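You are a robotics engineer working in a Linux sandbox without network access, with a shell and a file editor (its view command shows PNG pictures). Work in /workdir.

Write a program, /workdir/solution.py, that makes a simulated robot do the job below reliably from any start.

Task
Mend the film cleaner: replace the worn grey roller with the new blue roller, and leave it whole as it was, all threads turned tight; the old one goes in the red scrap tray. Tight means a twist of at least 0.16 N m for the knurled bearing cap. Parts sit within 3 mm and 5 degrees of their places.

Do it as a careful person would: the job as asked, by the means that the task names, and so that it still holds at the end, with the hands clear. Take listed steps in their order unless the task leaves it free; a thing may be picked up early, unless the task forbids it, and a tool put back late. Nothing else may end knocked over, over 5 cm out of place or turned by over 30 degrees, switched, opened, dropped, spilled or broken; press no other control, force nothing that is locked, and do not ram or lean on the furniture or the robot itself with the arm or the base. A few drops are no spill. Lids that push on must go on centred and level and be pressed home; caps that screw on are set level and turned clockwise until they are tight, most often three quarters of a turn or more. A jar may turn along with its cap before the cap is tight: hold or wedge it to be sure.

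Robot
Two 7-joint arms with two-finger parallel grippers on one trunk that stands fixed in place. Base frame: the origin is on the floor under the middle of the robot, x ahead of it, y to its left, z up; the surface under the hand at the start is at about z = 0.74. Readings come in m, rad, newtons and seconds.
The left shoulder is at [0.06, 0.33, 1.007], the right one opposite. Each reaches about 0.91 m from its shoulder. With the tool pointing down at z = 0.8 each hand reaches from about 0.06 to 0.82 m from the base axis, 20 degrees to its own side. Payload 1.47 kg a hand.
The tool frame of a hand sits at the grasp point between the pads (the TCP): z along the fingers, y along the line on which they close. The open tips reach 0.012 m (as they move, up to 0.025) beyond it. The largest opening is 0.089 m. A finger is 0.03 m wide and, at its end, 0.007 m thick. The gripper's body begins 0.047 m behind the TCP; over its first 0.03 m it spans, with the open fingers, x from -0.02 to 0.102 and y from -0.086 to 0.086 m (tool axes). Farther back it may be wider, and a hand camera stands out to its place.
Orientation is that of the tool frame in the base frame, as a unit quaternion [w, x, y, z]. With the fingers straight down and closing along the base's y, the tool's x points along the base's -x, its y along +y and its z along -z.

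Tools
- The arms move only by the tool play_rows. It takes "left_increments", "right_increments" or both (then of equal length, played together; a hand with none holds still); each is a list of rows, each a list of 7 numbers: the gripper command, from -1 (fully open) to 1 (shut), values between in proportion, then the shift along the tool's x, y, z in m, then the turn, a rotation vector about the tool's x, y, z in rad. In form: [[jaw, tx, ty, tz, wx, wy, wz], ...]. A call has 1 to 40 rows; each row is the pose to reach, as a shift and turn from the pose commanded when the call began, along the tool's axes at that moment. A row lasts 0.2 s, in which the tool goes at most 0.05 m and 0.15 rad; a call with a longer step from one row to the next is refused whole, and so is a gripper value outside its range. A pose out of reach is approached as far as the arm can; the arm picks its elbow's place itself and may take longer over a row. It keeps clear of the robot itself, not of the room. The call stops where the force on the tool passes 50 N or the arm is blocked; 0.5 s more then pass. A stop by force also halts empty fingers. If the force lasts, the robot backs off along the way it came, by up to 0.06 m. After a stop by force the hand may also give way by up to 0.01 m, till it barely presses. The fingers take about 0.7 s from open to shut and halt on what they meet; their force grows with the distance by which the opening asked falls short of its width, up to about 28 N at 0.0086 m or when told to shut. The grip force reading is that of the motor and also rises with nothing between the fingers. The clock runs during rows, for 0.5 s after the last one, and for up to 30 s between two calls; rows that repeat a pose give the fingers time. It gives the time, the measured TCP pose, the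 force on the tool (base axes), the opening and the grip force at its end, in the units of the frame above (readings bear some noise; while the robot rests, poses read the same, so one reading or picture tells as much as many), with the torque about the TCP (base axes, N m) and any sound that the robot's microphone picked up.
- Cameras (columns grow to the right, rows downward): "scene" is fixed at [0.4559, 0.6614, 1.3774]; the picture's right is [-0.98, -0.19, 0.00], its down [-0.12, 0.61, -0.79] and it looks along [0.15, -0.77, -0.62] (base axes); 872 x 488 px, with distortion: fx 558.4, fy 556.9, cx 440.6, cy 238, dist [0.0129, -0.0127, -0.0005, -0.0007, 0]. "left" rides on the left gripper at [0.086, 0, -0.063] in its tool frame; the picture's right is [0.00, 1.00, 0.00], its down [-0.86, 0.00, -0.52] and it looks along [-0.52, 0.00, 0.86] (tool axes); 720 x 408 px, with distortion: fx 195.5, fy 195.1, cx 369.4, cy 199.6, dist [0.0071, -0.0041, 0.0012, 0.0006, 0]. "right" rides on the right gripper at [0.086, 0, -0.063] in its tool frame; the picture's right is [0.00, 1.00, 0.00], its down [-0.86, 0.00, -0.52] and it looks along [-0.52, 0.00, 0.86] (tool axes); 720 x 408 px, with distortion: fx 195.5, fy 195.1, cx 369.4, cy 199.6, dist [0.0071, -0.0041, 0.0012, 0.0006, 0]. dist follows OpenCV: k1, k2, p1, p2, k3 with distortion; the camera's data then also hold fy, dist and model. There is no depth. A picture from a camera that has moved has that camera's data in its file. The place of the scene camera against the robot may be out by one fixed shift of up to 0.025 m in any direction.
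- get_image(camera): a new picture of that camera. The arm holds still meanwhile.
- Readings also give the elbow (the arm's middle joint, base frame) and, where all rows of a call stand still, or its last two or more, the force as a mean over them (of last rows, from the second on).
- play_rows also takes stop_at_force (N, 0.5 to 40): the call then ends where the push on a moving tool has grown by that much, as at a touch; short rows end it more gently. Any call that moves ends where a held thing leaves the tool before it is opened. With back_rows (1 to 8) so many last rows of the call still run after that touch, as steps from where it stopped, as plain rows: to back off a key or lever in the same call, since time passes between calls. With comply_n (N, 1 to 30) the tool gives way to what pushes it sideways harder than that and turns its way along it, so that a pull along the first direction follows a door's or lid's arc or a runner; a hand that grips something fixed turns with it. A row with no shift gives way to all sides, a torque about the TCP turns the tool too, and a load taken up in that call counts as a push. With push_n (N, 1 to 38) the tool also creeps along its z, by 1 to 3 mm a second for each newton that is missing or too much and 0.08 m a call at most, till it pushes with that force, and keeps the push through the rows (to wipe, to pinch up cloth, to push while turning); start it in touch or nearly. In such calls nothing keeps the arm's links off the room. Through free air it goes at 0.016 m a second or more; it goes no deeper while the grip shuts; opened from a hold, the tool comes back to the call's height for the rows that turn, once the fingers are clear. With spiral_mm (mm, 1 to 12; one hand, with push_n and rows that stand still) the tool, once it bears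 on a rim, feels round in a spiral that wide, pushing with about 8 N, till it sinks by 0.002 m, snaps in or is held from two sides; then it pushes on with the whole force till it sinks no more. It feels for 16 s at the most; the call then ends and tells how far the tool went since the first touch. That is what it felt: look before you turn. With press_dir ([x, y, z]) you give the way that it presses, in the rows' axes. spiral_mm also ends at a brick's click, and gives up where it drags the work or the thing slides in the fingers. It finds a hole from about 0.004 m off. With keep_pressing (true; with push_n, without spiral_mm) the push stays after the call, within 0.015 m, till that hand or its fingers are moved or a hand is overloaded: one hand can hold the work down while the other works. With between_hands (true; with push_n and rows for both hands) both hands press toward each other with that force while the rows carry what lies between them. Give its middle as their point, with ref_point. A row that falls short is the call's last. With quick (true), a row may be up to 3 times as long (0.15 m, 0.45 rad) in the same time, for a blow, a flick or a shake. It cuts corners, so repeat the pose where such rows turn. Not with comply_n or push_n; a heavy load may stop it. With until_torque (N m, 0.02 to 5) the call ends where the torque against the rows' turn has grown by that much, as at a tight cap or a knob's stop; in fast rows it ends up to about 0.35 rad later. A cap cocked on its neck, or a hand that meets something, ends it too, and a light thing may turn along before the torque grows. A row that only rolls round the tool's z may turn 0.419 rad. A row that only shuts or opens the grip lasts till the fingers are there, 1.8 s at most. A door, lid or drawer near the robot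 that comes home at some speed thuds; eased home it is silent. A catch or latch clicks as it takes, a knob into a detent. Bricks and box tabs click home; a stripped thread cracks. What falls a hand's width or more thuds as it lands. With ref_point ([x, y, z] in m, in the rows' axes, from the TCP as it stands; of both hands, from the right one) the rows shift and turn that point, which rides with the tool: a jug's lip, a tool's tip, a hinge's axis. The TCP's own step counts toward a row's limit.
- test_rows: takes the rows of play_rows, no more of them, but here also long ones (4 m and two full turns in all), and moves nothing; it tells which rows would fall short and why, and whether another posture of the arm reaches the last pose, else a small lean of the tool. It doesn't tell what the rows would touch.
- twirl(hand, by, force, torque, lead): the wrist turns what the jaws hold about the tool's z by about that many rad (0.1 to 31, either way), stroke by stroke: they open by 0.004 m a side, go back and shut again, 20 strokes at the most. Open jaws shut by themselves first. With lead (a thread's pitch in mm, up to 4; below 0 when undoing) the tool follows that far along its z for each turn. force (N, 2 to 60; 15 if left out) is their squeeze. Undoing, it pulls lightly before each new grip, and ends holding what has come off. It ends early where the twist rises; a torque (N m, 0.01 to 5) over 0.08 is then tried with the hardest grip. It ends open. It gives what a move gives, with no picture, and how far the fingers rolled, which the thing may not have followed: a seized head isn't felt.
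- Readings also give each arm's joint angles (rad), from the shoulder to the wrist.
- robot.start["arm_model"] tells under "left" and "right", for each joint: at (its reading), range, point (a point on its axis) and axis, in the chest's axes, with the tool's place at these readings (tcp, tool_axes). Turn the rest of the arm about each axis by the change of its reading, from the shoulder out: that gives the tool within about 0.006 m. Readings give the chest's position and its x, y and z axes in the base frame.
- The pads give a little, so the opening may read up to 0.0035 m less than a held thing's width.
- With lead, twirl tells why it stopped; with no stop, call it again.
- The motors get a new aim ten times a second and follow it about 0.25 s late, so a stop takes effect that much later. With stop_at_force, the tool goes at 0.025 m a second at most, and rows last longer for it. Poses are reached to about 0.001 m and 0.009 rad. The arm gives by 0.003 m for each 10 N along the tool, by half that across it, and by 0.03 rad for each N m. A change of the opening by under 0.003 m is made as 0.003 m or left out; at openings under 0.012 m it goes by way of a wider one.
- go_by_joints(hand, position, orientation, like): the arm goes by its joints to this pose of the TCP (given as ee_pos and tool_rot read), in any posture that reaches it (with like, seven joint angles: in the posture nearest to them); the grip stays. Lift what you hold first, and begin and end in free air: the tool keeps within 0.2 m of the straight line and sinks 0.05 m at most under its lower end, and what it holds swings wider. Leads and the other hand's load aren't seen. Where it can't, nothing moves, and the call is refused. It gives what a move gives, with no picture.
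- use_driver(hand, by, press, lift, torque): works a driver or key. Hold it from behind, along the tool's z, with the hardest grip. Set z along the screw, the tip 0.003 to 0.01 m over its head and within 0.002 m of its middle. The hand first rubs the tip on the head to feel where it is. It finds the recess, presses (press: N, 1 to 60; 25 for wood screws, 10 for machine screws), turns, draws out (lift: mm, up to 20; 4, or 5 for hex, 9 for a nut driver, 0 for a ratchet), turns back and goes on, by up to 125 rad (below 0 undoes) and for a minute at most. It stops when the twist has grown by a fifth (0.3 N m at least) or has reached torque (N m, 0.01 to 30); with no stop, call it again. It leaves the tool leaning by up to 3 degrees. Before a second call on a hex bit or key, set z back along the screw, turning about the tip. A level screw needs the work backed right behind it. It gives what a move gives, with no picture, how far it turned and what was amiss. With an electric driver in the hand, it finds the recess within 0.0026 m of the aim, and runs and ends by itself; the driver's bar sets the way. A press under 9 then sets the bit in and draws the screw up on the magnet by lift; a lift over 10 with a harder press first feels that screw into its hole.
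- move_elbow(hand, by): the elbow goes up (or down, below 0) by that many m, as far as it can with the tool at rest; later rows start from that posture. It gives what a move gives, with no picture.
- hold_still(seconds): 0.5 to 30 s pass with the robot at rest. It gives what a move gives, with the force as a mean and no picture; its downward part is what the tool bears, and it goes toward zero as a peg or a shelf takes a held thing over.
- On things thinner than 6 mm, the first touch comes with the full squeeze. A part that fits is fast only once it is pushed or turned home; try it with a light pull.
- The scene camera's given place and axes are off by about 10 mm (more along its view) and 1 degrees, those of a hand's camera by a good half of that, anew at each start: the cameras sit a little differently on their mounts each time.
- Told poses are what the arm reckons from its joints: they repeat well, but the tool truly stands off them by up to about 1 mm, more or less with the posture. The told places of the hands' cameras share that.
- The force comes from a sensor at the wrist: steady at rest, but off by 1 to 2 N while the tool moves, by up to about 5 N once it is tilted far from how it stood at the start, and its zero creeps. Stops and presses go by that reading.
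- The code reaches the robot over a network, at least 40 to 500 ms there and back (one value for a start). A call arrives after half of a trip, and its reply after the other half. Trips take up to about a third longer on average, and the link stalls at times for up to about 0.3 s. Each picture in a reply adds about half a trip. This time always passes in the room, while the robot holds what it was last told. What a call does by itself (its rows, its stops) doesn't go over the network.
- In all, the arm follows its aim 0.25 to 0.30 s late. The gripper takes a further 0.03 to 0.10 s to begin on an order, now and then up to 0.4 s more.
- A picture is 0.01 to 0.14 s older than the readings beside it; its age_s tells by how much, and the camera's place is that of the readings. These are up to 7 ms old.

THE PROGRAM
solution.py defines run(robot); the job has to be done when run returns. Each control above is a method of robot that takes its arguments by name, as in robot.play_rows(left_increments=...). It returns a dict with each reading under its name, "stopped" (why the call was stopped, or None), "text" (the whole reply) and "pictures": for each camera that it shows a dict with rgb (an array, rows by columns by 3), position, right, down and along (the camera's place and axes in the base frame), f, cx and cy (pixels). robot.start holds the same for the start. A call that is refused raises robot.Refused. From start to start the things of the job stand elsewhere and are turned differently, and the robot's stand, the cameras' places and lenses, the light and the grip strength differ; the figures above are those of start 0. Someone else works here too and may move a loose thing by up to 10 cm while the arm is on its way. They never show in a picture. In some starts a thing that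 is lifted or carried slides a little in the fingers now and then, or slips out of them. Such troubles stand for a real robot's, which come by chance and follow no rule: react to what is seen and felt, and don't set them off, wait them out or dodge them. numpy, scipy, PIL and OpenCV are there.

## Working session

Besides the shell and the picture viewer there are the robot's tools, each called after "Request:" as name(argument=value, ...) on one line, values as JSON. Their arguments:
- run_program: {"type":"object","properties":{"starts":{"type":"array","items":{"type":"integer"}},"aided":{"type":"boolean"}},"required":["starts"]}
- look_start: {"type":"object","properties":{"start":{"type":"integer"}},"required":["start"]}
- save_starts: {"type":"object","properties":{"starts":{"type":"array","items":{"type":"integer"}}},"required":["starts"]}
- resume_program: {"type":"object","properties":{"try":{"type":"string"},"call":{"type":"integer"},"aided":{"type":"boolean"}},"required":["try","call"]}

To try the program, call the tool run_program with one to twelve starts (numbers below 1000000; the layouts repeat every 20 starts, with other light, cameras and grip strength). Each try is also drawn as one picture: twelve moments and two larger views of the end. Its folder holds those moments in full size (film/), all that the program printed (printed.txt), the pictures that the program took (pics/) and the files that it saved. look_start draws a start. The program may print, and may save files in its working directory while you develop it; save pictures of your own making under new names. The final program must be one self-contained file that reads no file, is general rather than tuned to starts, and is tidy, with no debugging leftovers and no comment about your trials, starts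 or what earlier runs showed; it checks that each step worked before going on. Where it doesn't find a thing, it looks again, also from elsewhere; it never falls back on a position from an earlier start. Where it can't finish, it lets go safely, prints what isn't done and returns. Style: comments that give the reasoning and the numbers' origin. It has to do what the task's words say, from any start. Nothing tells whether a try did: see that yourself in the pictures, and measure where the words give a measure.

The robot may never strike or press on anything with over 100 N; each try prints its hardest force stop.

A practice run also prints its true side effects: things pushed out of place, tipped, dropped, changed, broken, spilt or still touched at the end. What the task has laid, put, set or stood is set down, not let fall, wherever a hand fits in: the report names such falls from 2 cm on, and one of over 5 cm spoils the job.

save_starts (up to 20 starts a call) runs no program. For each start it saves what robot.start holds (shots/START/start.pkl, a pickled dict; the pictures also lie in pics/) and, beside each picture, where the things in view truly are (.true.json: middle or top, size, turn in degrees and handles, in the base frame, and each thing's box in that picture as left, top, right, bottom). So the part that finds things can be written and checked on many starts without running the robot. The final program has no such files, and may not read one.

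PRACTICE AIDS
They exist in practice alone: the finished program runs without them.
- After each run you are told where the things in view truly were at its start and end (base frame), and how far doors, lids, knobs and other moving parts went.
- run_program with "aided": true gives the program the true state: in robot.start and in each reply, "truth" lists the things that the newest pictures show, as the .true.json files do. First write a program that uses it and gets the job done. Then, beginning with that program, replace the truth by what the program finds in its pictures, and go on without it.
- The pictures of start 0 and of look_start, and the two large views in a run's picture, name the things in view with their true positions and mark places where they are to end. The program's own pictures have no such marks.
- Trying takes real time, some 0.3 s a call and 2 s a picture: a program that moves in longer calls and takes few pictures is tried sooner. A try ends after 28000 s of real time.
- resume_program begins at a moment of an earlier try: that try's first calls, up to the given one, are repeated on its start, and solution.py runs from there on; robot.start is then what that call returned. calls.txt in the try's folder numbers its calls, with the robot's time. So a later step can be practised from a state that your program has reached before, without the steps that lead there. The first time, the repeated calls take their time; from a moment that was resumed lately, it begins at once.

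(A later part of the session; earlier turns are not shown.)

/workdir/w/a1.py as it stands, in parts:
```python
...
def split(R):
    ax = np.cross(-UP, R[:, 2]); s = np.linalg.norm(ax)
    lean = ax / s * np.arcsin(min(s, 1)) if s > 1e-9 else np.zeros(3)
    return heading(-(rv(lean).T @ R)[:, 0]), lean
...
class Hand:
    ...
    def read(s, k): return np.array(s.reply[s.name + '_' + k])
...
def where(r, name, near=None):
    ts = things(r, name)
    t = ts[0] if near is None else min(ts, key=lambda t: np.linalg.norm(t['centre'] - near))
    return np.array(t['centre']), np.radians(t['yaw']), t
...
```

```bash
cd /workdir; c() { sed 's/  */ /g; s/ e \[[^]]*\] \[[^]]*\]//; s/(left hand)//; s/(right hand)//; s/the force on the tool changed by as much as was asked; the*/FSTOP/; s/ T \[[^ ]* *[^ ]* [^ ]* \([^ ]*\)\]/ T \1/' | cut -c1-190; }
echo S3; grep -B7 "^grip    t156" runs/007_start3/printed.txt | sed 's/  */ /g; s/ F .* j7/ j7/' | cut -c1-330 | head -6
echo S9; grep -v '^ *$' runs/007_start9/printed.txt | tail -7 | head -2| c
echo S12; grep -v '^ *$' runs/007_start12/printed.txt | tail -7 | head -2 | c
echo S1; grep -A12 "^seat    t2[6-9]. r" runs/007_start1/printed.txt | c
echo S10; grep -A11 "^seat .* l .*tilt [01] " runs/007_start10/printed.txt | c;  grep -h "^elbow\|^joints\|^refus" runs/007_start4/printed.txt | cut -c1-150
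```

```text
S3
grip t146 r [ 0.5505 -0.0247 0.7734] e [0.5 0.3 0. ] [-3 0 4] j7 -0.606 IH [-0.4 0.4 18.4] dyaw -23 tilt 0 z [0.74, 0.77] 
go t147 r [ 0.5505 -0.0246 0.8302] e [0.5 0.4 0.2] [-1 -2 4] j7 -0.632 IH [-0.4 0.3 75.2] dyaw -23 tilt 0 z [0.74, 0.77] 
joints [ 2.752 -1.129 -1.775 1.672 -1.141 1.344 -0.632] 147.3
elbow [ 3.002 -0.707 -2.288 1.724 -0.62 1.005 -0.874] 149.4 [ 0.4 -0.2 -0.1] chest axes: [[1.0, 0.0, 0.0], [0.0, 1.0, -0.0001], [0.0, 0.0001, 1.0]]
go t151 r [0.6512 0.0206 0.8342] e [-27.9 -13.8 -2.4] [-13 13 52] j7 -0.606 
go t153 r [0.6518 0.0212 0.8338] e [-27.3 -13.2 27.2] [ 0 -3 0] j7 -0.607 
S9
tight t299 r [ 0.5799 -0.1694 0.8122] F [ 0.5 0.3 -0.1] T 0.39 w 0.0348 j7 1.435 IH [ 0.6 0. 18.2] dyaw 36 tilt 0 z [0.779, 0.809] 
grip t301 r [ 0.5799 -0.1697 0.8122] F [ 0.11 0.13 -0.47] T  w 0.0595 j7 1.442 IH [ 0.3 -0. 18.2] dyaw 37 tilt 0 z [0.779, 0.809] 
S12
tight t294 r [0.6299 0.03 0.8115] F [-1.4 2.2 -0.3] T  w 0.0348 j7 1.724 IH [ 0.1 -0.1 17.5] dyaw 31 tilt 0 z [0.779, 0.809] 
grip t295 r [0.6299 0.03 0.8115] F [-0.25 0.27 -0.23] T  w 0.0597 j7 1.74 IH [ 0.1 -0.1 17.5] dyaw 32 tilt 0 z [0.779, 0.809] 
S1
seat t260 r [ 0.579 -0.0712 0.8216] F [ 0.5 0.2 -0.5] T [ 0.01 -0.05 0. ] w 0.0346 j7 -2.471 stopped in row 3 : FSTOP IH [-0.1 0.2 18.6] dyaw -40 tilt 1 z [0.787, 0.818] 
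spiral t278 r [ 0.5793 -0.0709 0.8173] F [-0.32 -0.05 4.08] T  w 0.0338 j7 -2.473 IH [-0.4 1. 19.3] dyaw -41 tilt 0 z [0.783, 0.813] {'the right tool went since the first touch': [-0.0001, -
 0.0]
right_width: 0.0338
right_grip_force: 27.9
right_joint angles: [0.471, 0.538, -0.009, 1.754, 0.005, 0.846, -2.473]
right_elbow: [0.2341, -0.242, 1.2319]
right joints allow a turn about the tool's z of: [6.109, -1.047]
the right tool went since the first touch: [-0.0001, -0.0003, -0.0001]
chest position: [-0.0001, 0.0001, 1.0069]
chest axes: [[1.0, 0.0, 0.0], [0.0, 1.0, 0.0], [0.0, 0.0, 1.0]]
go t279 r [ 0.5795 -0.0711 0.8179] F [-0.1 0.5 -0.4] T 0.01 w 0.0338 j7 -2.473 IH [-0.2 1.1 18.9] dyaw -41 tilt 0 z [0.784, 0.814] 
stroke t283 r [ 0.58 -0.0724 0.8173] F [ 2.77 -1.4 -0.8 ] T 0.02 w 0.0338 j7 2.011 IH [-2.1 1.1 19.3] dyaw -41 tilt 0 z [0.783, 0.813] 
S10
seat t182 l [0.5814 0.0894 0.8167] F [ 2.7 -2.9 -2.2] T -0.02 w 0.0339 j7 2.292 stopped in row 5 : FSTOP c IH [ 1.2 -0.9 18.7] dyaw 17 tilt 0 z [0.783, 0.813] 
go t183 l [0.581 0.0898 0.8182] F [ 1. -1.7 0.2] T -0.01 w 0.0339 j7 2.293 IH [ 0.6 -0.7 18.2] dyaw 17 tilt 0 z [0.785, 0.815] 
stroke t187 l [0.5819 0.0908 0.8161] F [ 2.81 -0.51 -4.25] T -0.04 w 0.0339 j7 -2.196 IH [ 2.1 -0.2 19.1] dyaw 16 tilt 0 z [0.782, 0.812] 
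back t193 l [0.5805 0.0909 0.8172] F [ 1.8 -0.26 1.25] T -0.03 w 0.0347 j7 2.302 IH [-0.6 -0.8 20.2] dyaw -85 tilt 0 z [0.782, 0.812] 
stroke t198 l [0.5804 0.0903 0.8161] F [ 3.43 -0.8 1.35] T 0.02 w 0.0347 j7 -2.192 IH [ 0.5 -0.1 20.1] dyaw -85 tilt 0 z [0.781, 0.811] 
back t203 l [0.5805 0.0915 0.8154] F [0.59 0.07 0.1 ] T  w 0.0347 j7 2.304 IH [-1.1 -1. 19.4] dyaw -6 tilt 0 z [0.781, 0.811] 
stroke t206 l [0.58 0.0902 0.8146] F [ 1.55 -2.23 0.6 ] T -0.02 w 0.0347 j7 -2.183 IH [ 0. -0.1 19.6] dyaw -6 tilt 0 z [0.78, 0.81] 
back t211 l [0.5803 0.0914 0.814 ] F [1.13 0.56 0.16] T  w 0.0339 j7 2.311 IH [-1.1 -0.8 19. ] dyaw 73 tilt 0 z [0.78, 0.81] 
stroke t214 l [0.5798 0.09 0.8131] F [-0.43 -0.97 0.85] T [ 0.02 0.05 -0.2 ] w 0.0339 j7 -2.152 stopped in row 14 : the torque grew by the amount asked; the commanded pose is IH [-0.2 0. 19.
tight t215 l [0.5798 0.09 0.8131] F [ 0.6 -0.4 0.3] T 0.18 w 0.0339 j7 -2.192 IH [-0.2 0. 19.1] dyaw 74 tilt 0 z [0.779, 0.809] 
tight t216 l [0.5798 0.0901 0.8131] F [ 0.2 -0.2 0.3] T 0.21 w 0.0339 j7 -2.25 IH [-0.2 -0.1 19.1] dyaw 74 tilt 0 z [0.779, 0.809] 
tight t217 l [0.5798 0.0902 0.8131] F [-0.2 -0.7 0.2] T 0.29 w 0.0339 j7 -2.304 IH [-0.2 -0.1 19.1] dyaw 74 tilt 0 z [0.779, 0.809] 
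joints [ 1.314  0.681 -1.009  1.876  0.691  0.981  0.806] 63.5
elbow  [ 0.848  0.449 -0.438  1.911  0.246  0.836  1.091] 65.4 [0.  0.1 0. ] chest axes: [[1.0, 0.0, 0.0], [0.0, 1.0, 0.0], [0.0, 0.0, 1.0]]
joints [ 0.405  0.323 -0.805  1.943  0.276  0.99   1.065] 69.5
elbow  [ 0.096  0.255 -0.459  1.95   0.131  0.965  1.168] 70.9 [ 0.3 -0.2  0.4] chest axes: [[1.0, 0.0, 0.0], [0.0, 1.0, 0.0], [0.0, 0.0, 1.0]]
joints [ 1.33   0.771 -0.969  1.719  0.724  1.051 -1.707] 134.3
elbow  [ 0.991  0.572 -0.508  1.745  0.339  0.913 -1.475] 136.2 [-0.1  0.2 -0.1] chest axes: [[1.0, 0.0, 0.0], [0.0, 1.0, 0.0], [0.0, 0.0, 1.0]]
joints [ 0.686  0.497 -1.161  1.93   0.525  1.063 -0.197] 162.1
elbow  [ 0.072  0.251 -0.433  1.955  0.126  0.962  0.08 ] 163.8 [-0.2 -0.1 -0.6] chest axes: [[1.0, 0.0, 0.0], [0.0, 1.0, 0.0], [0.0, 0.0, 1.0]]
joints [ 0.311  0.937  0.241  1.04  -0.208  1.187 -1.033] 188.3
joints [-0.579  0.232  0.26   1.967 -0.061  0.946 -1.84 ] 265.9
joints [ 0.515  0.368 -0.935  1.939  0.349  1.007  1.794] 334.6
elbow  [ 0.38   0.316 -0.778  1.943  0.264  0.99   1.852] 335.8 [ 0.1 -0.1  0.5] chest axes: [[1.0, 0.0, 0.0], [0.0, 1.0, 0.0], [0.0, 0.0, 1.0]]
```

```bash
cd /workdir; cat > w/ds.py <<'E'
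import pickle,glob,numpy as np,cv2
from scipy.spatial.transform import Rotation as Rot
def load(pat): 
    out=[]
    for f in sorted(glob.glob('/workdir/runs/'+pat)):
        p=pickle.load(open(f,'rb')); p['file']=f[14:-4]; out.append(p)
    return out
def tr(p,name): return [t for t in (p['truth'] or []) if name in t['name'] and 'centre' in t]
def tool(p):
    r=p['reading'];h=p['cam'];q=r[h+'_tool_rot']
    return np.array(r[h+'_ee_pos']),Rot.from_quat([*q[1:],q[0]]).as_matrix()
def sheet(ims,cols,out):
    ims=[i if i.ndim==3 else np.dstack([i]*3) for i in ims]
    H=max(i.shape[0] for i in ims);W=max(i.shape[1] for i in ims)
    ims=[np.pad(np.clip(i,0,255).astype(np.uint8),((0,H-i.shape[0]+2),(0,W-i.shape[1]+2),(0,0))) for i in ims]
    while len(ims)%cols: ims.append(ims[0]*0)
    cv2.imwrite('/workdir/w/'+out,np.vstack([np.hstack(ims[i:i+cols]) for i in range(0,len(ims),cols)])[:,:,::-1])
E
cat > w/v0.py <<'E'
import numpy as np,cv2
from scipy.spatial.transform import Rotation as Rot
class View:
    def __init__(s,pic,mount=np.zeros(6)):
        s.pic=pic; s.rgb=np.asarray(pic['rgb'],np.float32)
        A=Rot.from_matrix(np.column_stack([pic['right'],pic['down'],pic['along']]))
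        s.eye=pic['position']+A.apply(mount[:3]); s.axes=(A*Rot.from_rotvec(mount[3:])).as_matrix()
        s.K=np.array([[pic['f'],0,pic['cx']],[0,pic['fy'],pic['cy']],[0,0,1]]); s.dist=np.array(pic['dist'],float)
    def project(s,P):
        q=(P-s.eye)@s.axes; z=np.maximum(q[...,2],1e-4)
        x,y=np.clip(q[...,0]/z,-2.2,2.2),np.clip(q[...,1]/z,-1.3,1.3); r=x*x+y*y
        k1,k2,p1,p2,k3=s.dist; g=1+r*(k1+r*(k2+r*k3))
        return np.stack([(x*g+2*p1*x*y+p2*(r+2*x*x))*s.K[0,0]+s.K[0,2],(y*g+p1*(r+2*y*y)+2*p2*x*y)*s.K[1,1]+s.K[1,2]],-1)
    def ortho(s,c,half,res,img=None):
        g=np.arange(-round(half/res),round(half/res)+1)*res
        P=np.stack(np.broadcast_arrays(c[0]+g[:,None],c[1]+g[None,:],c[2]),-1)
        m=s.project(P).astype(np.float32)
        return cv2.remap(s.rgb if img is None else img,m,None,cv2.INTER_LINEAR),P
E
cat > w/t1.py <<'E'
from ds import *; from v0 import *
ims=[]
for run in ['006_start2','007_start1','007_start4','007_start5','007_start10','007_start11','007_start14','007_start18','007_start19']:
    for p in load(run+'/p_*_c[1-6].pkl'):
        tp,_=tool(p); c=min([np.array(t['centre']) for t in tr(p,'cap') if t['centre'][2]>0.78],key=lambda c:np.linalg.norm(c-tp))+[0,0,0.015]
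        ims.append(View(p).ortho(c,0.03,0.0005)[0])
sheet(ims,12,'m.png')
E
cd w; python3 t1.py
```

```text
(no output)
```

View /workdir/w/m.png

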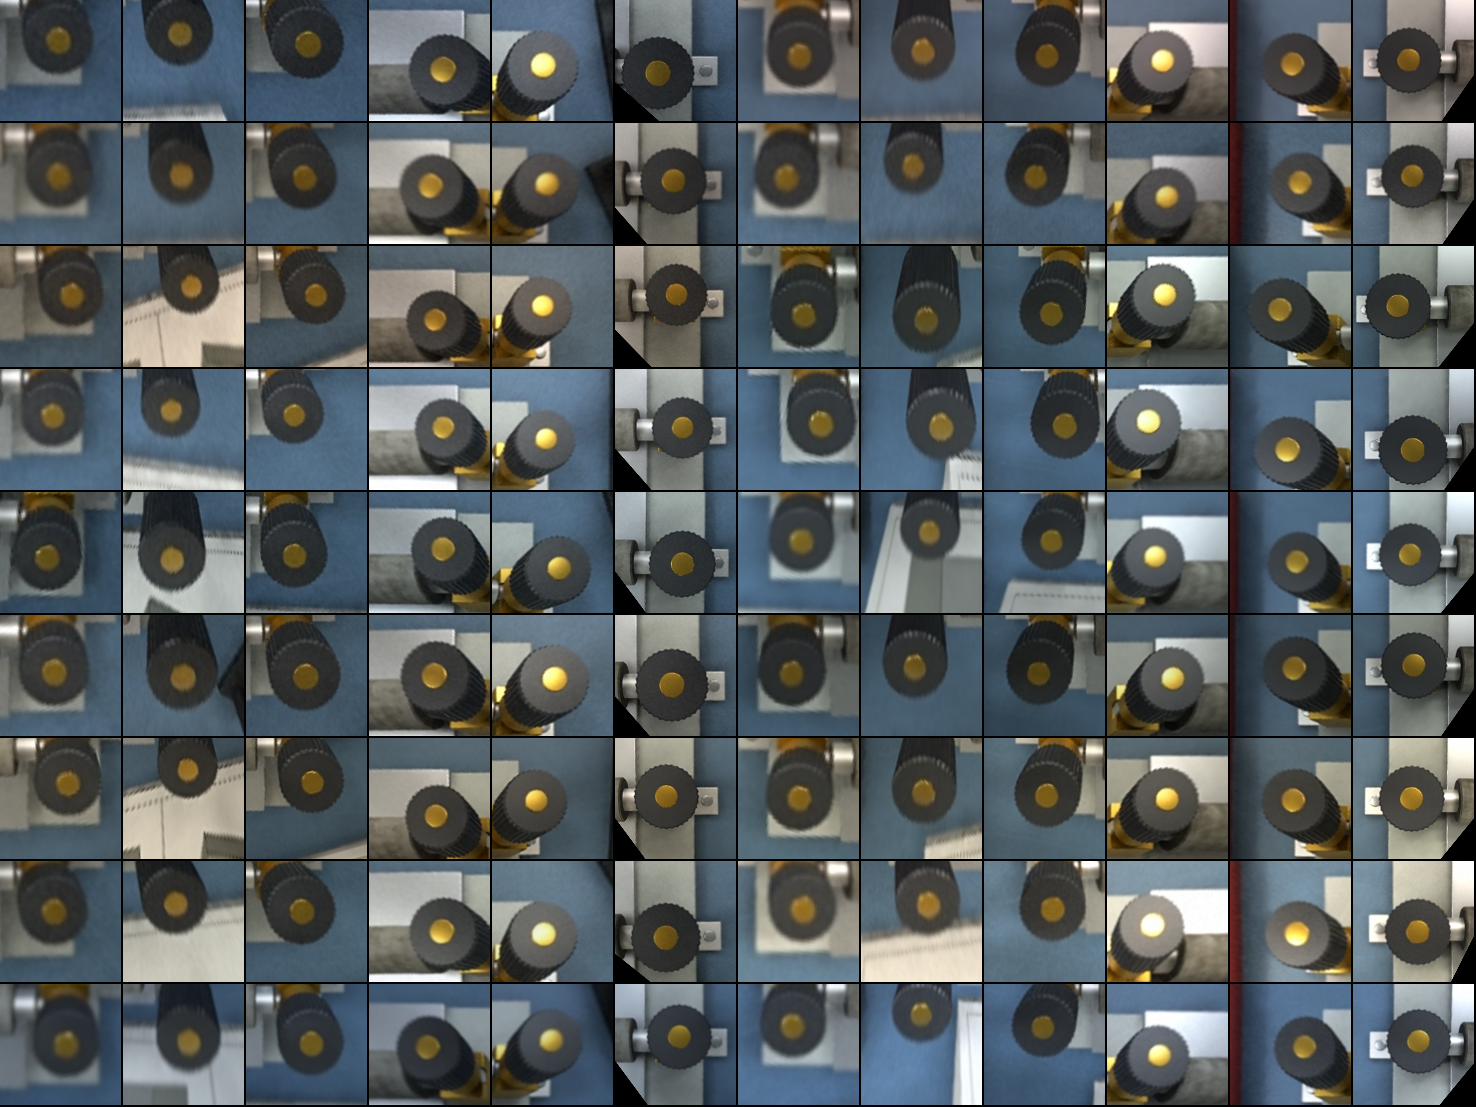

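```bash
cd /workdir/w; cat > v1.py <<'E'
import numpy as np, cv2
from scipy import ndimage
from scipy.optimize import least_squares
from scipy.spatial.transform import Rotation
UP = np.array([0.0, 0.0, 1.0]); TAU = 2 * np.pi
def unit(v): return v / np.linalg.norm(v, axis=-1, keepdims=True)
def level(a): return np.stack([np.cos(a), np.sin(a), np.zeros_like(a)], -1)
def at(p, z): return np.array([p[0], p[1], z])
def heading(v): return float(np.arctan2(v[1], v[0]))
def apart(a, b): return float(np.hypot(a[0] - b[0], a[1] - b[1]))
class View:
    def __init__(self, picture, mount=np.zeros(6)):
        self.picture = picture
        self.rgb = picture["rgb"]
        told = Rotation.from_matrix(np.column_stack([picture[k] for k in ("right", "down", "along")]))
        self.eye = picture["position"] + told.apply(mount[:3])
        self.axes = (told * Rotation.from_rotvec(mount[3:])).as_matrix()
        self.focal = np.array([picture["f"], picture.get("fy", picture["f"])])
        self.middle = np.array([picture["cx"], picture["cy"]])
        self.dist = np.array(picture.get("dist", np.zeros(5)), float)
    def bend(self, xy):
        k1, k2, p1, p2, k3 = self.dist
        x, y = xy[..., 0], xy[..., 1]
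        r = x * x + y * y
        g = 1 + r * (k1 + r * (k2 + r * k3))
        return np.stack([x * g + 2 * p1 * x * y + p2 * (r + 2 * x * x), y * g + p1 * (r + 2 * y * y) + 2 * p2 * x * y], -1)
    def project(self, points):
        q = (points - self.eye) @ self.axes
        xy = np.clip(q[..., :2] / np.maximum(q[..., 2:], 1e-4), [-2.1, -1.3], [2.1, 1.3])
        return self.bend(xy) * self.focal + self.middle
    def rays(self, pixels):
        seen = (np.asarray(pixels, float) - self.middle) / self.focal
        xy = seen
        for _ in range(8):
            xy = xy + seen - self.bend(xy)
        return unit(np.concatenate([xy, np.ones_like(xy[..., :1])], -1) @ self.axes.T)
    def on_plane(self, pixels, z):
        rays = self.rays(pixels)
        return self.eye + rays * (z - self.eye[2]) / np.minimum(rays[..., 2:], -0.01)
    def sample(self, points, image=None):
        image = self.rgb if image is None else image
        px = self.project(points).astype(np.float32)
        return cv2.remap(image.astype(np.float32), px, None, cv2.INTER_LINEAR, borderValue=(np.nan,) * 3)
def grid(centre, half, pitch):
    g = np.arange(-round(half / pitch), round(half / pitch) + 1) * pitch
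    return np.stack(np.broadcast_arrays(centre[0] + g[:, None], centre[1] + g, centre[2]), -1)
def ring(inner, outer):
    r = np.hypot(*np.mgrid[-outer:outer + 1, -outer:outer + 1])
    return ((r >= inner) & (r <= outer)).astype(np.uint8)

def find_dots(view, centre, reach):
    points = grid(centre, reach + 0.014, 0.001)
    rgb = view.sample(points)
    unseen = np.isnan(rgb[..., 0]).astype(np.uint8)
    log = np.log(cv2.GaussianBlur(np.nan_to_num(rgb), (0, 0), 1.2) + 10)
    red, yellow = log[..., 0], log[..., 0] - log[..., 2]
    core, knob = ring(0, 2), ring(11, 12)
    bright = cv2.erode(red, core) - cv2.dilate(red, knob)
    tint = cv2.dilate(yellow, ring(0, 5)) - cv2.dilate(yellow, knob)
    score = np.where((bright > 0.1) & (tint > 0.05) & (cv2.dilate(unseen, knob) == 0), bright + tint, 0)
    peaks = np.argwhere((score > 0.45) & (score == cv2.dilate(score, np.ones((25, 25), np.uint8))))
    dots = []
    for i, j in sorted(peaks, key=lambda ij: apart(points[tuple(ij)], centre)):
        dot = trace_dot(view, points[i, j])
        if dot is not None: dots.append((*dot, bright[i,j], tint[i,j]))
    return dots

def trace_dot(view, dot):
    spokes = level(np.arange(36) * TAU / 36)
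    radii = np.arange(0.002, 0.0105, 0.00025)
    for _ in range(3):
        red = view.sample(dot + spokes[:, None] * radii[:, None])[..., 0]
        fall = -ndimage.gaussian_filter1d(red, 1.5, axis=1, order=1, mode="nearest")
        weight = np.maximum(fall - 0.5 * fall.max(1, keepdims=True), 1e-9)
        edge = weight @ radii / weight.sum(1)
        shift = 2 * edge @ spokes / len(spokes)
        if not np.linalg.norm(shift) < 0.005: return None
        dot = dot + shift
    rough = np.std(edge - spokes @ shift)
    return dot, edge.mean(), rough
E
cat > t2.py <<'E'
from ds import *; from v1 import *
import os
runs=sorted(os.path.basename(d) for d in glob.glob('/workdir/runs/00[67]_*'))
st=[];M={}
def calibrate(obs,dots0,zs=0.004,fix=None):
    def res(x):
        r=[x[:3]/0.006,x[3:6]/0.008,[(x[10]-dots0[0][2])/zs]]
        D=[np.array([*x[6:8],x[10]]),np.array([*x[8:10],x[10]])]
        if fix is not None: r.append((np.ravel(D)-np.ravel(fix))/0.0001)
        for pic,k,px in obs:
            v=View(pic,x[:6]); d=D[k]-v.eye
            r.append(np.cross(v.rays(px),d)/(0.0002+0.001*np.linalg.norm(d)))
        return np.concatenate(r)
    s=least_squares(res,np.r_[np.zeros(6),dots0[0][:2],dots0[1][:2],dots0[0][2]],loss='soft_l1',x_scale=0.005)
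    return s.x,s.fun[7:]
E=[]
for run in runs:
  for h in 'lr':
    ps=load(run+f'/p_*_{h}_c[1-6].pkl')
    p0=load(run+'/p_00*')[0]; g=np.array(tr(p0,'grey')[0]['centre']); s=1 if h=='l' else -1
    T=[at(g+[0,s*0.105,0],0.809),at(g-[0,s*0.105,0],0.809)]
    obs=[]
    for p in ps:
        for k in (0,1) if h=='l' else (0,):
            v=View(p); d=find_dots(v,T[k],0.03)
            if d: obs.append((p,k,v.project(d[0][0]))); st.append(d[0][1:])
            elif k==0: print('miss',p['file'])
    x,f=calibrate(obs,T,0.05)
    M[run,h]=calibrate(obs,T,0.0001)[0][:6]
    E.append((np.r_[x[6:8],x[10]]-T[0])*1e3)
    print(run,h,len(obs),'mount',np.round(x[:6]*1e3,1),'err',np.round(E[-1],1),'other',np.round((x[8:10]-T[1][:2])*1e3,1),'rms',np.round(np.sqrt(np.mean(f**2)),2))
print(np.percentile(st,[0,5,50,95,100],axis=0).round(4)); print(np.mean(E,0),np.std(E,0))
pickle.dump(M,open('mounts.pkl','wb'))
E
python3 t2.py
```

```text
006_start13 l 8 mount [ 5.   1.3 -1.2 -0.3  7.6 -1.8] err [-0.2  1.2 -1. ] other [0.5 1. ] rms 0.13
006_start13 r 6 mount [-1.7 -1.4 -1.  -7.2  3.8 -1. ] err [-0.6 -0.5 -2. ] other [9.5 0. ] rms 0.22
006_start16 l 8 mount [10.2  0.1 -1.5 -2.4 -1.2 -1.7] err [ 1.   0.7 -0. ] other [1.  0.9] rms 0.21
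006_start16 r 6 mount [-4.5  5.6 -1.3 -6.5 -3.1 -0. ] err [-0.4  0.1 -2.5] other [0. 0.] rms 0.13
006_start2 l 9 mount [ -2.3   8.    9.2  -5.5  -1.5 -11.1] err [-1.   1.8  2.7] other [0.6 4. ] rms 29.34
006_start2 r 6 mount [-1.3 -1.8 -2.  -6.3  0.3 -3.6] err [-0.5 -0.2 -3. ] other [0. 0.] rms 0.18
007_start1 l 8 mount [-0.8 -0.3 -2.  -8.9  1.  -2.8] err [-0.6 -0.8 -0.3] other [-0.6 -0.3] rms 0.19
007_start1 r 6 mount [ 4.6 -0.9 -6.  -6.4  1.1 -4. ] err [ 1.1 -0.9 -2.1] other [2.2 0. ] rms 0.19
007_start10 l 8 mount [  4.6   1.5  -1.    6.4  13.2 -12.3] err [ 1.7  0.8 -0.7] other [2.6 1.6] rms 0.32
007_start10 r 6 mount [-2.8  1.3 -5.  -6.3  5.8 -1.8] err [-0.5 -0.1 -2.5] other [0. 0.] rms 0.47
007_start11 l 7 mount [  0.3   0.5   6.5 -13.1   8.2   4.4] err [0.6 1.  0.5] other [1.9 0.3] rms 0.4
007_start11 r 6 mount [ 3.5 -2.8 -1.  -1.1 -0.8  2.7] err [-0.8  0.3 -3. ] other [13.5  0. ] rms 0.12
007_start12 l 8 mount [-3.2  0.2 -6.3 -2.6 -9.2 -2.3] err [0.5 0.1 0.5] other [0.6 0.1] rms 0.24
007_start12 r 6 mount [-4.  -2.2  6.   1.4  4.2 -5.8] err [-0.4 -0.5 -2.3] other [0. 0.] rms 0.14
007_start14 l 8 mount [-4.8  4.3 -1.5 -2.   1.   2.1] err [ 0.3  0.5 -1.4] other [1.1 0.6] rms 0.21
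007_start14 r 6 mount [ -0.7  -0.6  -1.6   1.2   1.3 -10. ] err [-0.1  0.6 -1.8] other [-4.3  0. ] rms 0.25
007_start18 l 8 mount [-0.7  6.   6.2 -2.4  1.9  9.2] err [1.3 0.5 0. ] other [2.  1.5] rms 0.14
007_start18 r 6 mount [-5.   4.5  2.   1.9  9.4  7.3] err [-0.3 -0.5 -1.2] other [-0.  0.] rms 0.25
007_start19 l 8 mount [-2.6 -1.5 -4.8 -1.   3.9 -2. ] err [-0.1  0.5 -0.3] other [0. 1.] rms 0.23
007_start19 r 6 mount [ 1.7  2.  -2.1 -8.6 10.  -2.5] err [-1.1 -0.3 -2.8] other [-1.1  0. ] rms 0.15
007_start3 l 9 mount [ 0.4 -3.6 -0.4  1.2  1.1 -0.3] err [-1.   0.4  0.4] other [-1.8  2.1] rms 0.45
007_start3 r 6 mount [-1.2  2.3 -5.7 -1.2  4.3 15.6] err [-0.5 -0.4 -3.9] other [-14.8   0. ] rms 0.38
007_start4 l 9 mount [ -6.7  -0.9  -8.9 -11.8   9.7   0.6] err [ 0.1  1.9 -1.2] other [1.1 2.4] rms 0.27
007_start4 r 6 mount [-4.9 -4.7 -4.1 -0.1 -0.8 -0.6] err [-0.5 -0.4 -2.3] other [-0.  0.] rms 0.24
007_start5 l 9 mount [  2.5   2.8 -11.1  -0.7  11.7  10.8] err [-2.4 -0.6 -0.5] other [-7.3  6.1] rms 6.33
007_start5 r 6 mount [-8.2  2.7  5.5 -3.  -7.4  2.9] err [-0.1  0.1 -1.7] other [-0.1  0. ] rms 0.22
007_start6 l 8 mount [-4.6 -3.6  9.4 -2.9  6.7 -3. ] err [-0.2  0.5 -0.4] other [-0.2  0.7] rms 0.33
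007_start6 r 6 mount [  0.1   0.9   0.2 -13.4   9.1 -13.6] err [-0.4 -0.  -3.3] other [-18.4   0. ] rms 0.32
007_start9 l 9 mount [ -3.4  -3.1 -16.5  -3.5   0.7   3.5] err [-0.2  1.6 -0.2] other [0.6 1.6] rms 0.14
007_start9 r 6 mount [ 1.9 -6.1 -1.1 -5.8 -0.9 -4.6] err [-0.5 -0.5 -2.3] other [9.1 0. ] rms 0.31
[[4.7000e-03 1.0000e-04 2.7540e-01 2.0660e-01]
 [5.2000e-03 1.0000e-04 4.5970e-01 5.1770e-01]
 [5.8000e-03 2.0000e-04 6.8910e-01 1.1599e+00]
 [6.3000e-03 4.0000e-04 8.4390e-01 1.2626e+00]
 [6.7000e-03 1.3000e-03 9.1970e-01 1.2965e+00]]
[-0.18739733  0.23538107 -1.28942058] [0.79911468 0.72922012 1.41193436]
```

```bash
cd /workdir/w; cat > t3.py <<'E'
from ds import *; from v1 import *
import os
cols={}
for i in range(20):
    d=pickle.load(open(f'/workdir/shots/{i}/start.pkl','rb'))
    for c in ('left','right'):
        v=View(d['pictures'][c]); s=v.sample(grid(at(d[c+'_ee_pos'],0.74),0.15,0.005)).reshape(-1,3)
        cols[i,c[0]]=np.nanmedian(s,0)
a=np.array(list(cols.values())); print(np.percentile(np.c_[a,a[:,0]/a[:,1],a[:,2]/a[:,1]],[0,10,50,90,100],axis=0).round(2))
pickle.dump(cols,open('cols.pkl','wb'))
ims=[]
for run in ['006_start2','007_start1','007_start4','007_start14','007_start18','007_start19']:
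    for tag in ['findblue','bluegrip','blueover','bluein']:
        p=load(run+f'/p_*{tag}.pkl')[0]
        im=p['rgb']*(np.array([80,115,145])/cols[int(run.split('start')[1]),'l'])
        im=im[:,290:450]
        b=cv2.GaussianBlur(im[...,2]-1.26*im[...,1],(0,0),0.8)
        ims+= [im, 64+b*2.5]
sheet([cv2.resize(i,None,fx=0.65,fy=0.65,interpolation=cv2.INTER_AREA) for i in ims],16,'m.png')
E
python3 t3.py
```

```text
[[ 69.94  86.88  96.49   0.72   1.09]
 [ 71.66  96.12 114.53   0.73   1.11]
 [ 83.27 105.36 126.06   0.78   1.19]
 [ 93.23 119.49 145.24   0.83   1.25]
 [118.16 143.75 161.2    0.87   1.32]]
```

View /workdir/w/m.png

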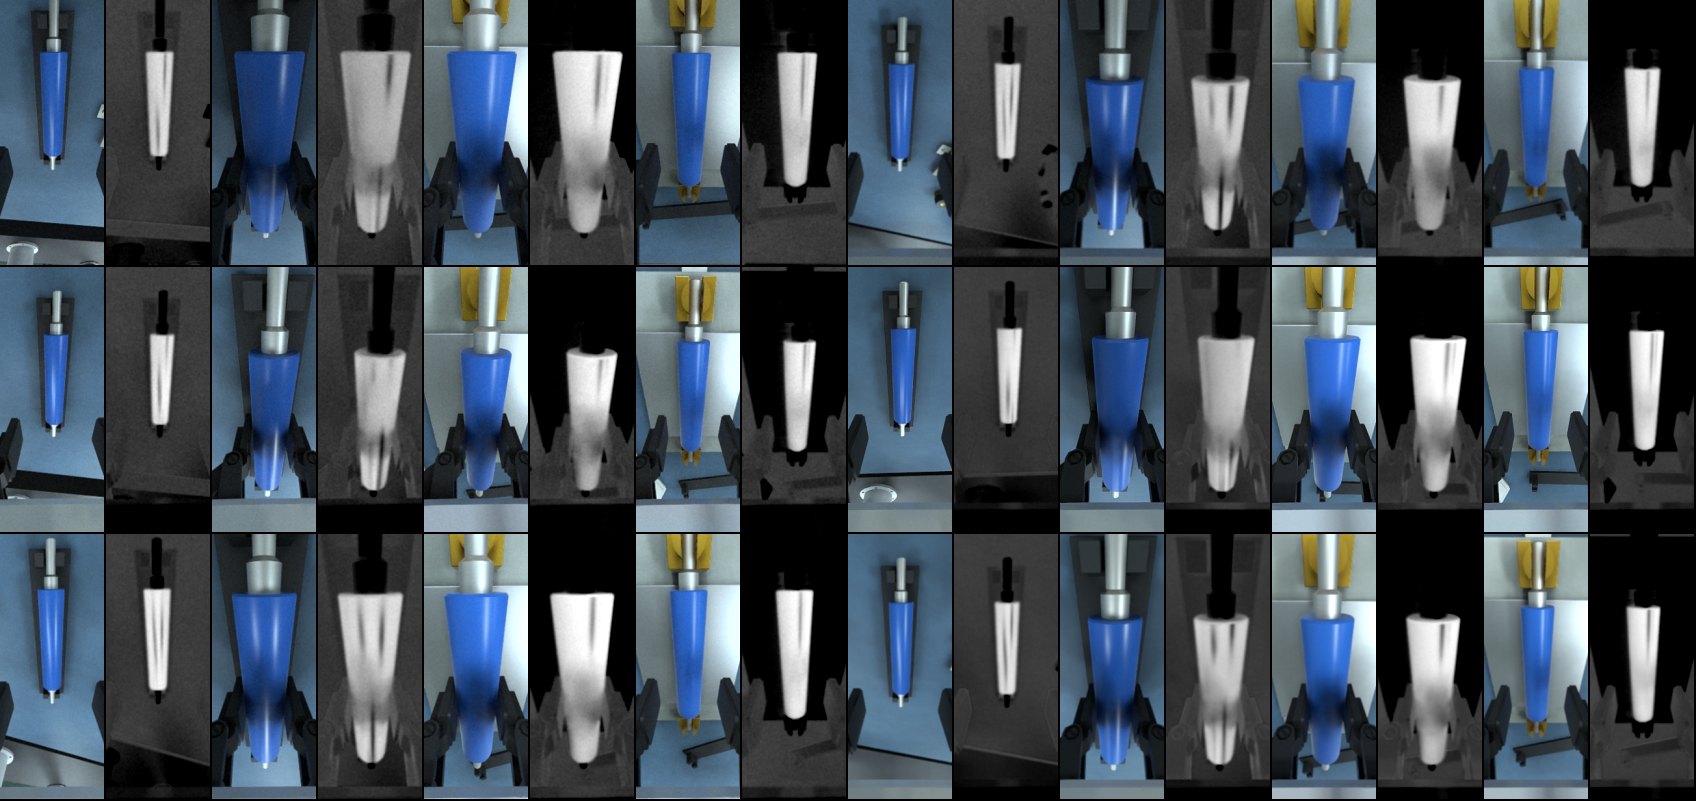

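```bash
cd /workdir/w; cat > v2.py <<'E'
from v1 import *
def blobs(strength, threshold, join=4):
    """outlines"""
    fine = cv2.resize(cv2.GaussianBlur(strength.astype(np.float32), (0, 0), 0.7), None, fx=3, fy=3, interpolation=cv2.INTER_LINEAR)
    mask = cv2.morphologyEx((fine > threshold).astype(np.uint8), cv2.MORPH_OPEN, ring(0, 3))
    labels, n = ndimage.label(cv2.dilate(mask, ring(0, 3 * join)))
    out = []
    for k, box in enumerate(ndimage.find_objects(labels), 1):
        px = np.argwhere((labels[box] == k) & (mask[box] > 0))[:, ::-1] + [box[1].start, box[0].start]
        if len(px) > 9 * 60:
            out.append(((cv2.convexHull(px.astype(np.int32))[:, 0] - 1) / 3, len(px) / 9))
    return sorted(out, key=lambda o: -o[1])
def axis_of(yaw, pitch): return np.cos(pitch) * level(yaw) + np.sin(pitch) * UP
A = np.arange(48) * TAU / 48
def roller_pts(x, half=0.08, r=0.016):
    a = axis_of(x[3], x[4]); s = level(x[3] + TAU / 4)
    c = r * (np.cos(A)[:, None] * s + np.sin(A)[:, None] * np.cross(a, s))
    return np.vstack([x[:3] + half * a + c, x[:3] - half * a + c])
def fit_solid(view, hull, model, x0, sigma):
    (_, _, ang) = cv2.minAreaRect(hull.astype(np.float32))
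    ways = level(np.radians(ang) + np.arange(72) * TAU / 72)[:, :2].T
    reach = hull @ ways
    far = hull[reach.argmax(0)]
    inside = np.all((far > 2) & (far < np.array(view.rgb.shape[1::-1]) - 3), axis=1)
    ways, reach = ways[:, inside], reach.max(0)[inside]
    def res(u): return np.r_[((view.project(model(x0 + u * sigma)) @ ways).max(0) - reach), u * 0.5]
    s = least_squares(res, np.zeros(len(x0)), loss='soft_l1', f_scale=1.0)
    return x0 + s.x * sigma, np.sqrt(np.mean(s.fun[:len(reach)] ** 2))
E
cat > t4.py <<'E'
from ds import *; from v2 import *
import os,sys
M=pickle.load(open('mounts.pkl','rb')); cols=pickle.load(open('cols.pkl','rb'))
runs=sorted(set(k[0] for k in M)-{'006_start2','007_start5'})
for free in (1,0):
 for tag in ['findblue','nearblue','bluegrip','blueup','blueover','blueseated','bluein']:
  E=[]
  for run in runs:
    for p in load(run+f'/p_*_{tag}.pkl'):
        t=tr(p,'blue')[0]; c=np.array(t['centre']); tp,R=tool(p)
        if apart(c,tp)>0.01: continue
        v=View(p,M[run,'l']); im=p['rgb']*(np.array([80,115,145])/cols[int(run.split('start')[1]),'l'])
        bl=blobs(im[...,2]-1.26*im[...,1],27)
        hull=np.vstack([b for b,_ in bl if abs(b[:,0].mean()-v.project(c)[0])<40])
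        y=heading(R[:,0])
        if free: x,rms=fit_solid(v,hull,lambda x:roller_pts(x,x[5],x[6]),np.r_[c,y,0,0.08,0.016],np.array([.02,.02,.00001,.2,.00001,.01,.01]))
        else: x,rms=fit_solid(v,hull,lambda x:roller_pts(x,0.0748,0.0159),np.r_[c,y,0],np.array([.02,.02,.01,.2,.1]))
        E.append(np.r_[R.T@(x[:3]-c),x[3]-y,x[4:],rms/1e3]*1e3)
  np.set_printoptions(suppress=True,linewidth=200)
  print(f'{tag:11s}',len(E),np.mean(E,0).round(2),np.std(E,0).round(2))
E
python3 t4.py
```

```text
findblue    13 [-0.41 -0.54  0.    0.11 -0.   74.54 15.31  0.35] [1.11 0.78 0.01 4.34 0.   0.31 0.11 0.03]
nearblue    13 [-0.48 -0.54  0.   -1.08 -0.   74.56 15.47  0.42] [0.98 0.71 0.   4.97 0.   0.49 0.16 0.06]
bluegrip    13 [ 0.18 -0.6   0.   -0.31 -0.   73.78 15.72  0.71] [0.92 0.73 0.   4.89 0.   0.75 0.15 0.18]
blueup      13 [ 1.28 -0.72  0.    0.71  0.   72.7  15.7   0.7 ] [5.37 0.84 0.01 4.35 0.   5.32 0.19 0.19]
blueover    12 [-1.12 -0.17  0.    2.66  0.   74.02 15.51  0.86] [1.01 0.71 0.01 3.95 0.   0.76 0.11 0.27]
blueseated  12 [-0.6  -0.2   0.    3.89  0.   73.32 15.38  0.97] [0.94 0.81 0.01 3.14 0.   0.64 0.11 0.28]
bluein      9 [-0.97 -0.38  0.    2.71  0.   74.02 14.94  0.31] [0.77 0.67 0.   3.79 0.   0.24 0.11 0.07]
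findblue    13 [ -1.05  -0.52   4.62  -0.01 -47.11   0.36] [ 1.23  0.79  0.89  4.66 12.13  0.04]
nearblue    13 [ -1.02  -0.52   2.4   -1.04 -20.82   0.42] [1.11 0.71 0.69 5.29 8.01 0.05]
bluegrip    13 [-0.98 -0.59  0.96 -0.19  0.61  0.73] [0.95 0.71 0.45 4.71 5.46 0.19]
blueup      13 [-0.89 -0.69  2.04  1.44 18.29  0.82] [ 0.96  0.91  4.09  4.38 68.28  0.47]
blueover    12 [-2.21 -0.15  1.31  2.64 -2.03  0.88] [0.97 0.75 0.43 3.85 5.39 0.27]
blueseated  12 [-2.5  -0.18  1.91  3.83 -0.5   0.99] [0.95 0.87 0.37 3.08 5.16 0.27]
bluein      9 [ -2.38  -0.36   4.66   2.32 -29.8    0.48] [0.97 0.75 0.52 3.91 7.2  0.06]
```

```bash
cd /workdir/w; python3 - <<'E'
s=open('v2.py').read()
old=s[s.index("    fine = cv2.resize"):s.index("    labels, n")]
new='''    strength = cv2.GaussianBlur(strength.astype(np.float32), (0, 0), 0.7)
    high, low = cv2.dilate(strength, ring(0, 3)), cv2.erode(strength, ring(0, 3))
    near = cv2.dilate(cv2.erode(strength, ring(0, 1)), ring(0, 3)) > threshold
    excess = np.where(near, strength - np.minimum((high + low) / 2, 1.2 * threshold), -threshold)
    mask = (cv2.resize(excess, None, fx=3, fy=3, interpolation=cv2.INTER_LINEAR) > 0).astype(np.uint8)
'''
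open('v2.py','w').write(s.replace(old,new))
E
sed -i 's/,27)/,32)/; s/0.0748,0.0159/0.0745,0.016/' t4.py; python3 t4.py; python3 - <<'E'
from ds import *; from v2 import *
M=pickle.load(open('mounts.pkl','rb'))
p=load('007_start18/p_*blueover.pkl')[0]; q=load('007_start18/p_*r_tray.pkl')[0]; r=load('007_start18/p_*r_scrapped.pkl')[0]
sheet([cv2.resize(p['rgb'][0:160,290:450],None,fx=4,fy=4,interpolation=cv2.INTER_CUBIC),cv2.resize(q['rgb'][150:310,100:260],None,fx=4,fy=4,interpolation=cv2.INTER_CUBIC),cv2.resize(r['rgb'][:,240:500],None,fx=1.55,fy=1.55)],3,'m.png')
E
```

```text
findblue    13 [-0.36 -0.75  0.    0.26 -0.   74.7  15.44  0.29] [1.13 0.77 0.01 4.21 0.   0.27 0.09 0.04]
nearblue    13 [-0.73 -0.71  0.   -2.04 -0.   74.97 15.65  0.43] [1.03 0.66 0.01 5.04 0.   0.53 0.18 0.09]
bluegrip    13 [-0.1  -0.67  0.   -0.83 -0.   74.16 15.9   0.76] [0.92 0.68 0.01 4.58 0.   0.76 0.19 0.2 ]
blueup      13 [ 0.92 -0.8   0.01  0.7   0.   73.21 15.79  0.73] [5.55 0.8  0.01 3.87 0.   5.46 0.22 0.26]
blueover    12 [-1.59 -0.15  0.    3.34  0.   74.76 15.69  0.84] [1.02 0.73 0.01 3.85 0.   0.77 0.09 0.27]
blueseated  12 [-1.18 -0.16  0.    4.57  0.   74.15 15.64  0.95] [0.9  0.83 0.01 2.95 0.   0.61 0.11 0.29]
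bluein      9 [-1.5  -0.52 -0.    2.93 -0.   74.79 15.37  0.32] [0.76 0.68 0.01 3.71 0.   0.19 0.09 0.03]
findblue    13 [ -0.48  -0.75   3.75   0.09 -50.01   0.32] [1.13 0.77 0.7  4.56 9.64 0.03]
nearblue    13 [ -0.46  -0.69   1.61  -2.13 -24.03   0.43] [ 1.08  0.67  0.8   5.28 10.77  0.07]
bluegrip    13 [-0.48 -0.68  0.53 -0.73 -2.29  0.77] [1.03 0.67 0.49 4.45 6.33 0.22]
blueup      13 [-0.41 -0.78  1.75  1.18 13.6   0.85] [ 1.    0.85  3.89  4.06 70.74  0.51]
blueover    12 [-1.55 -0.16  0.71  3.35 -6.33  0.88] [0.89 0.75 0.36 3.59 5.21 0.27]
blueseated  12 [-1.8  -0.16  1.05  4.56 -3.69  0.99] [0.9  0.87 0.32 2.92 5.48 0.27]
bluein      9 [ -1.57  -0.51   2.93   2.87 -34.95   0.37] [0.86 0.73 0.36 3.78 5.5  0.04]
```

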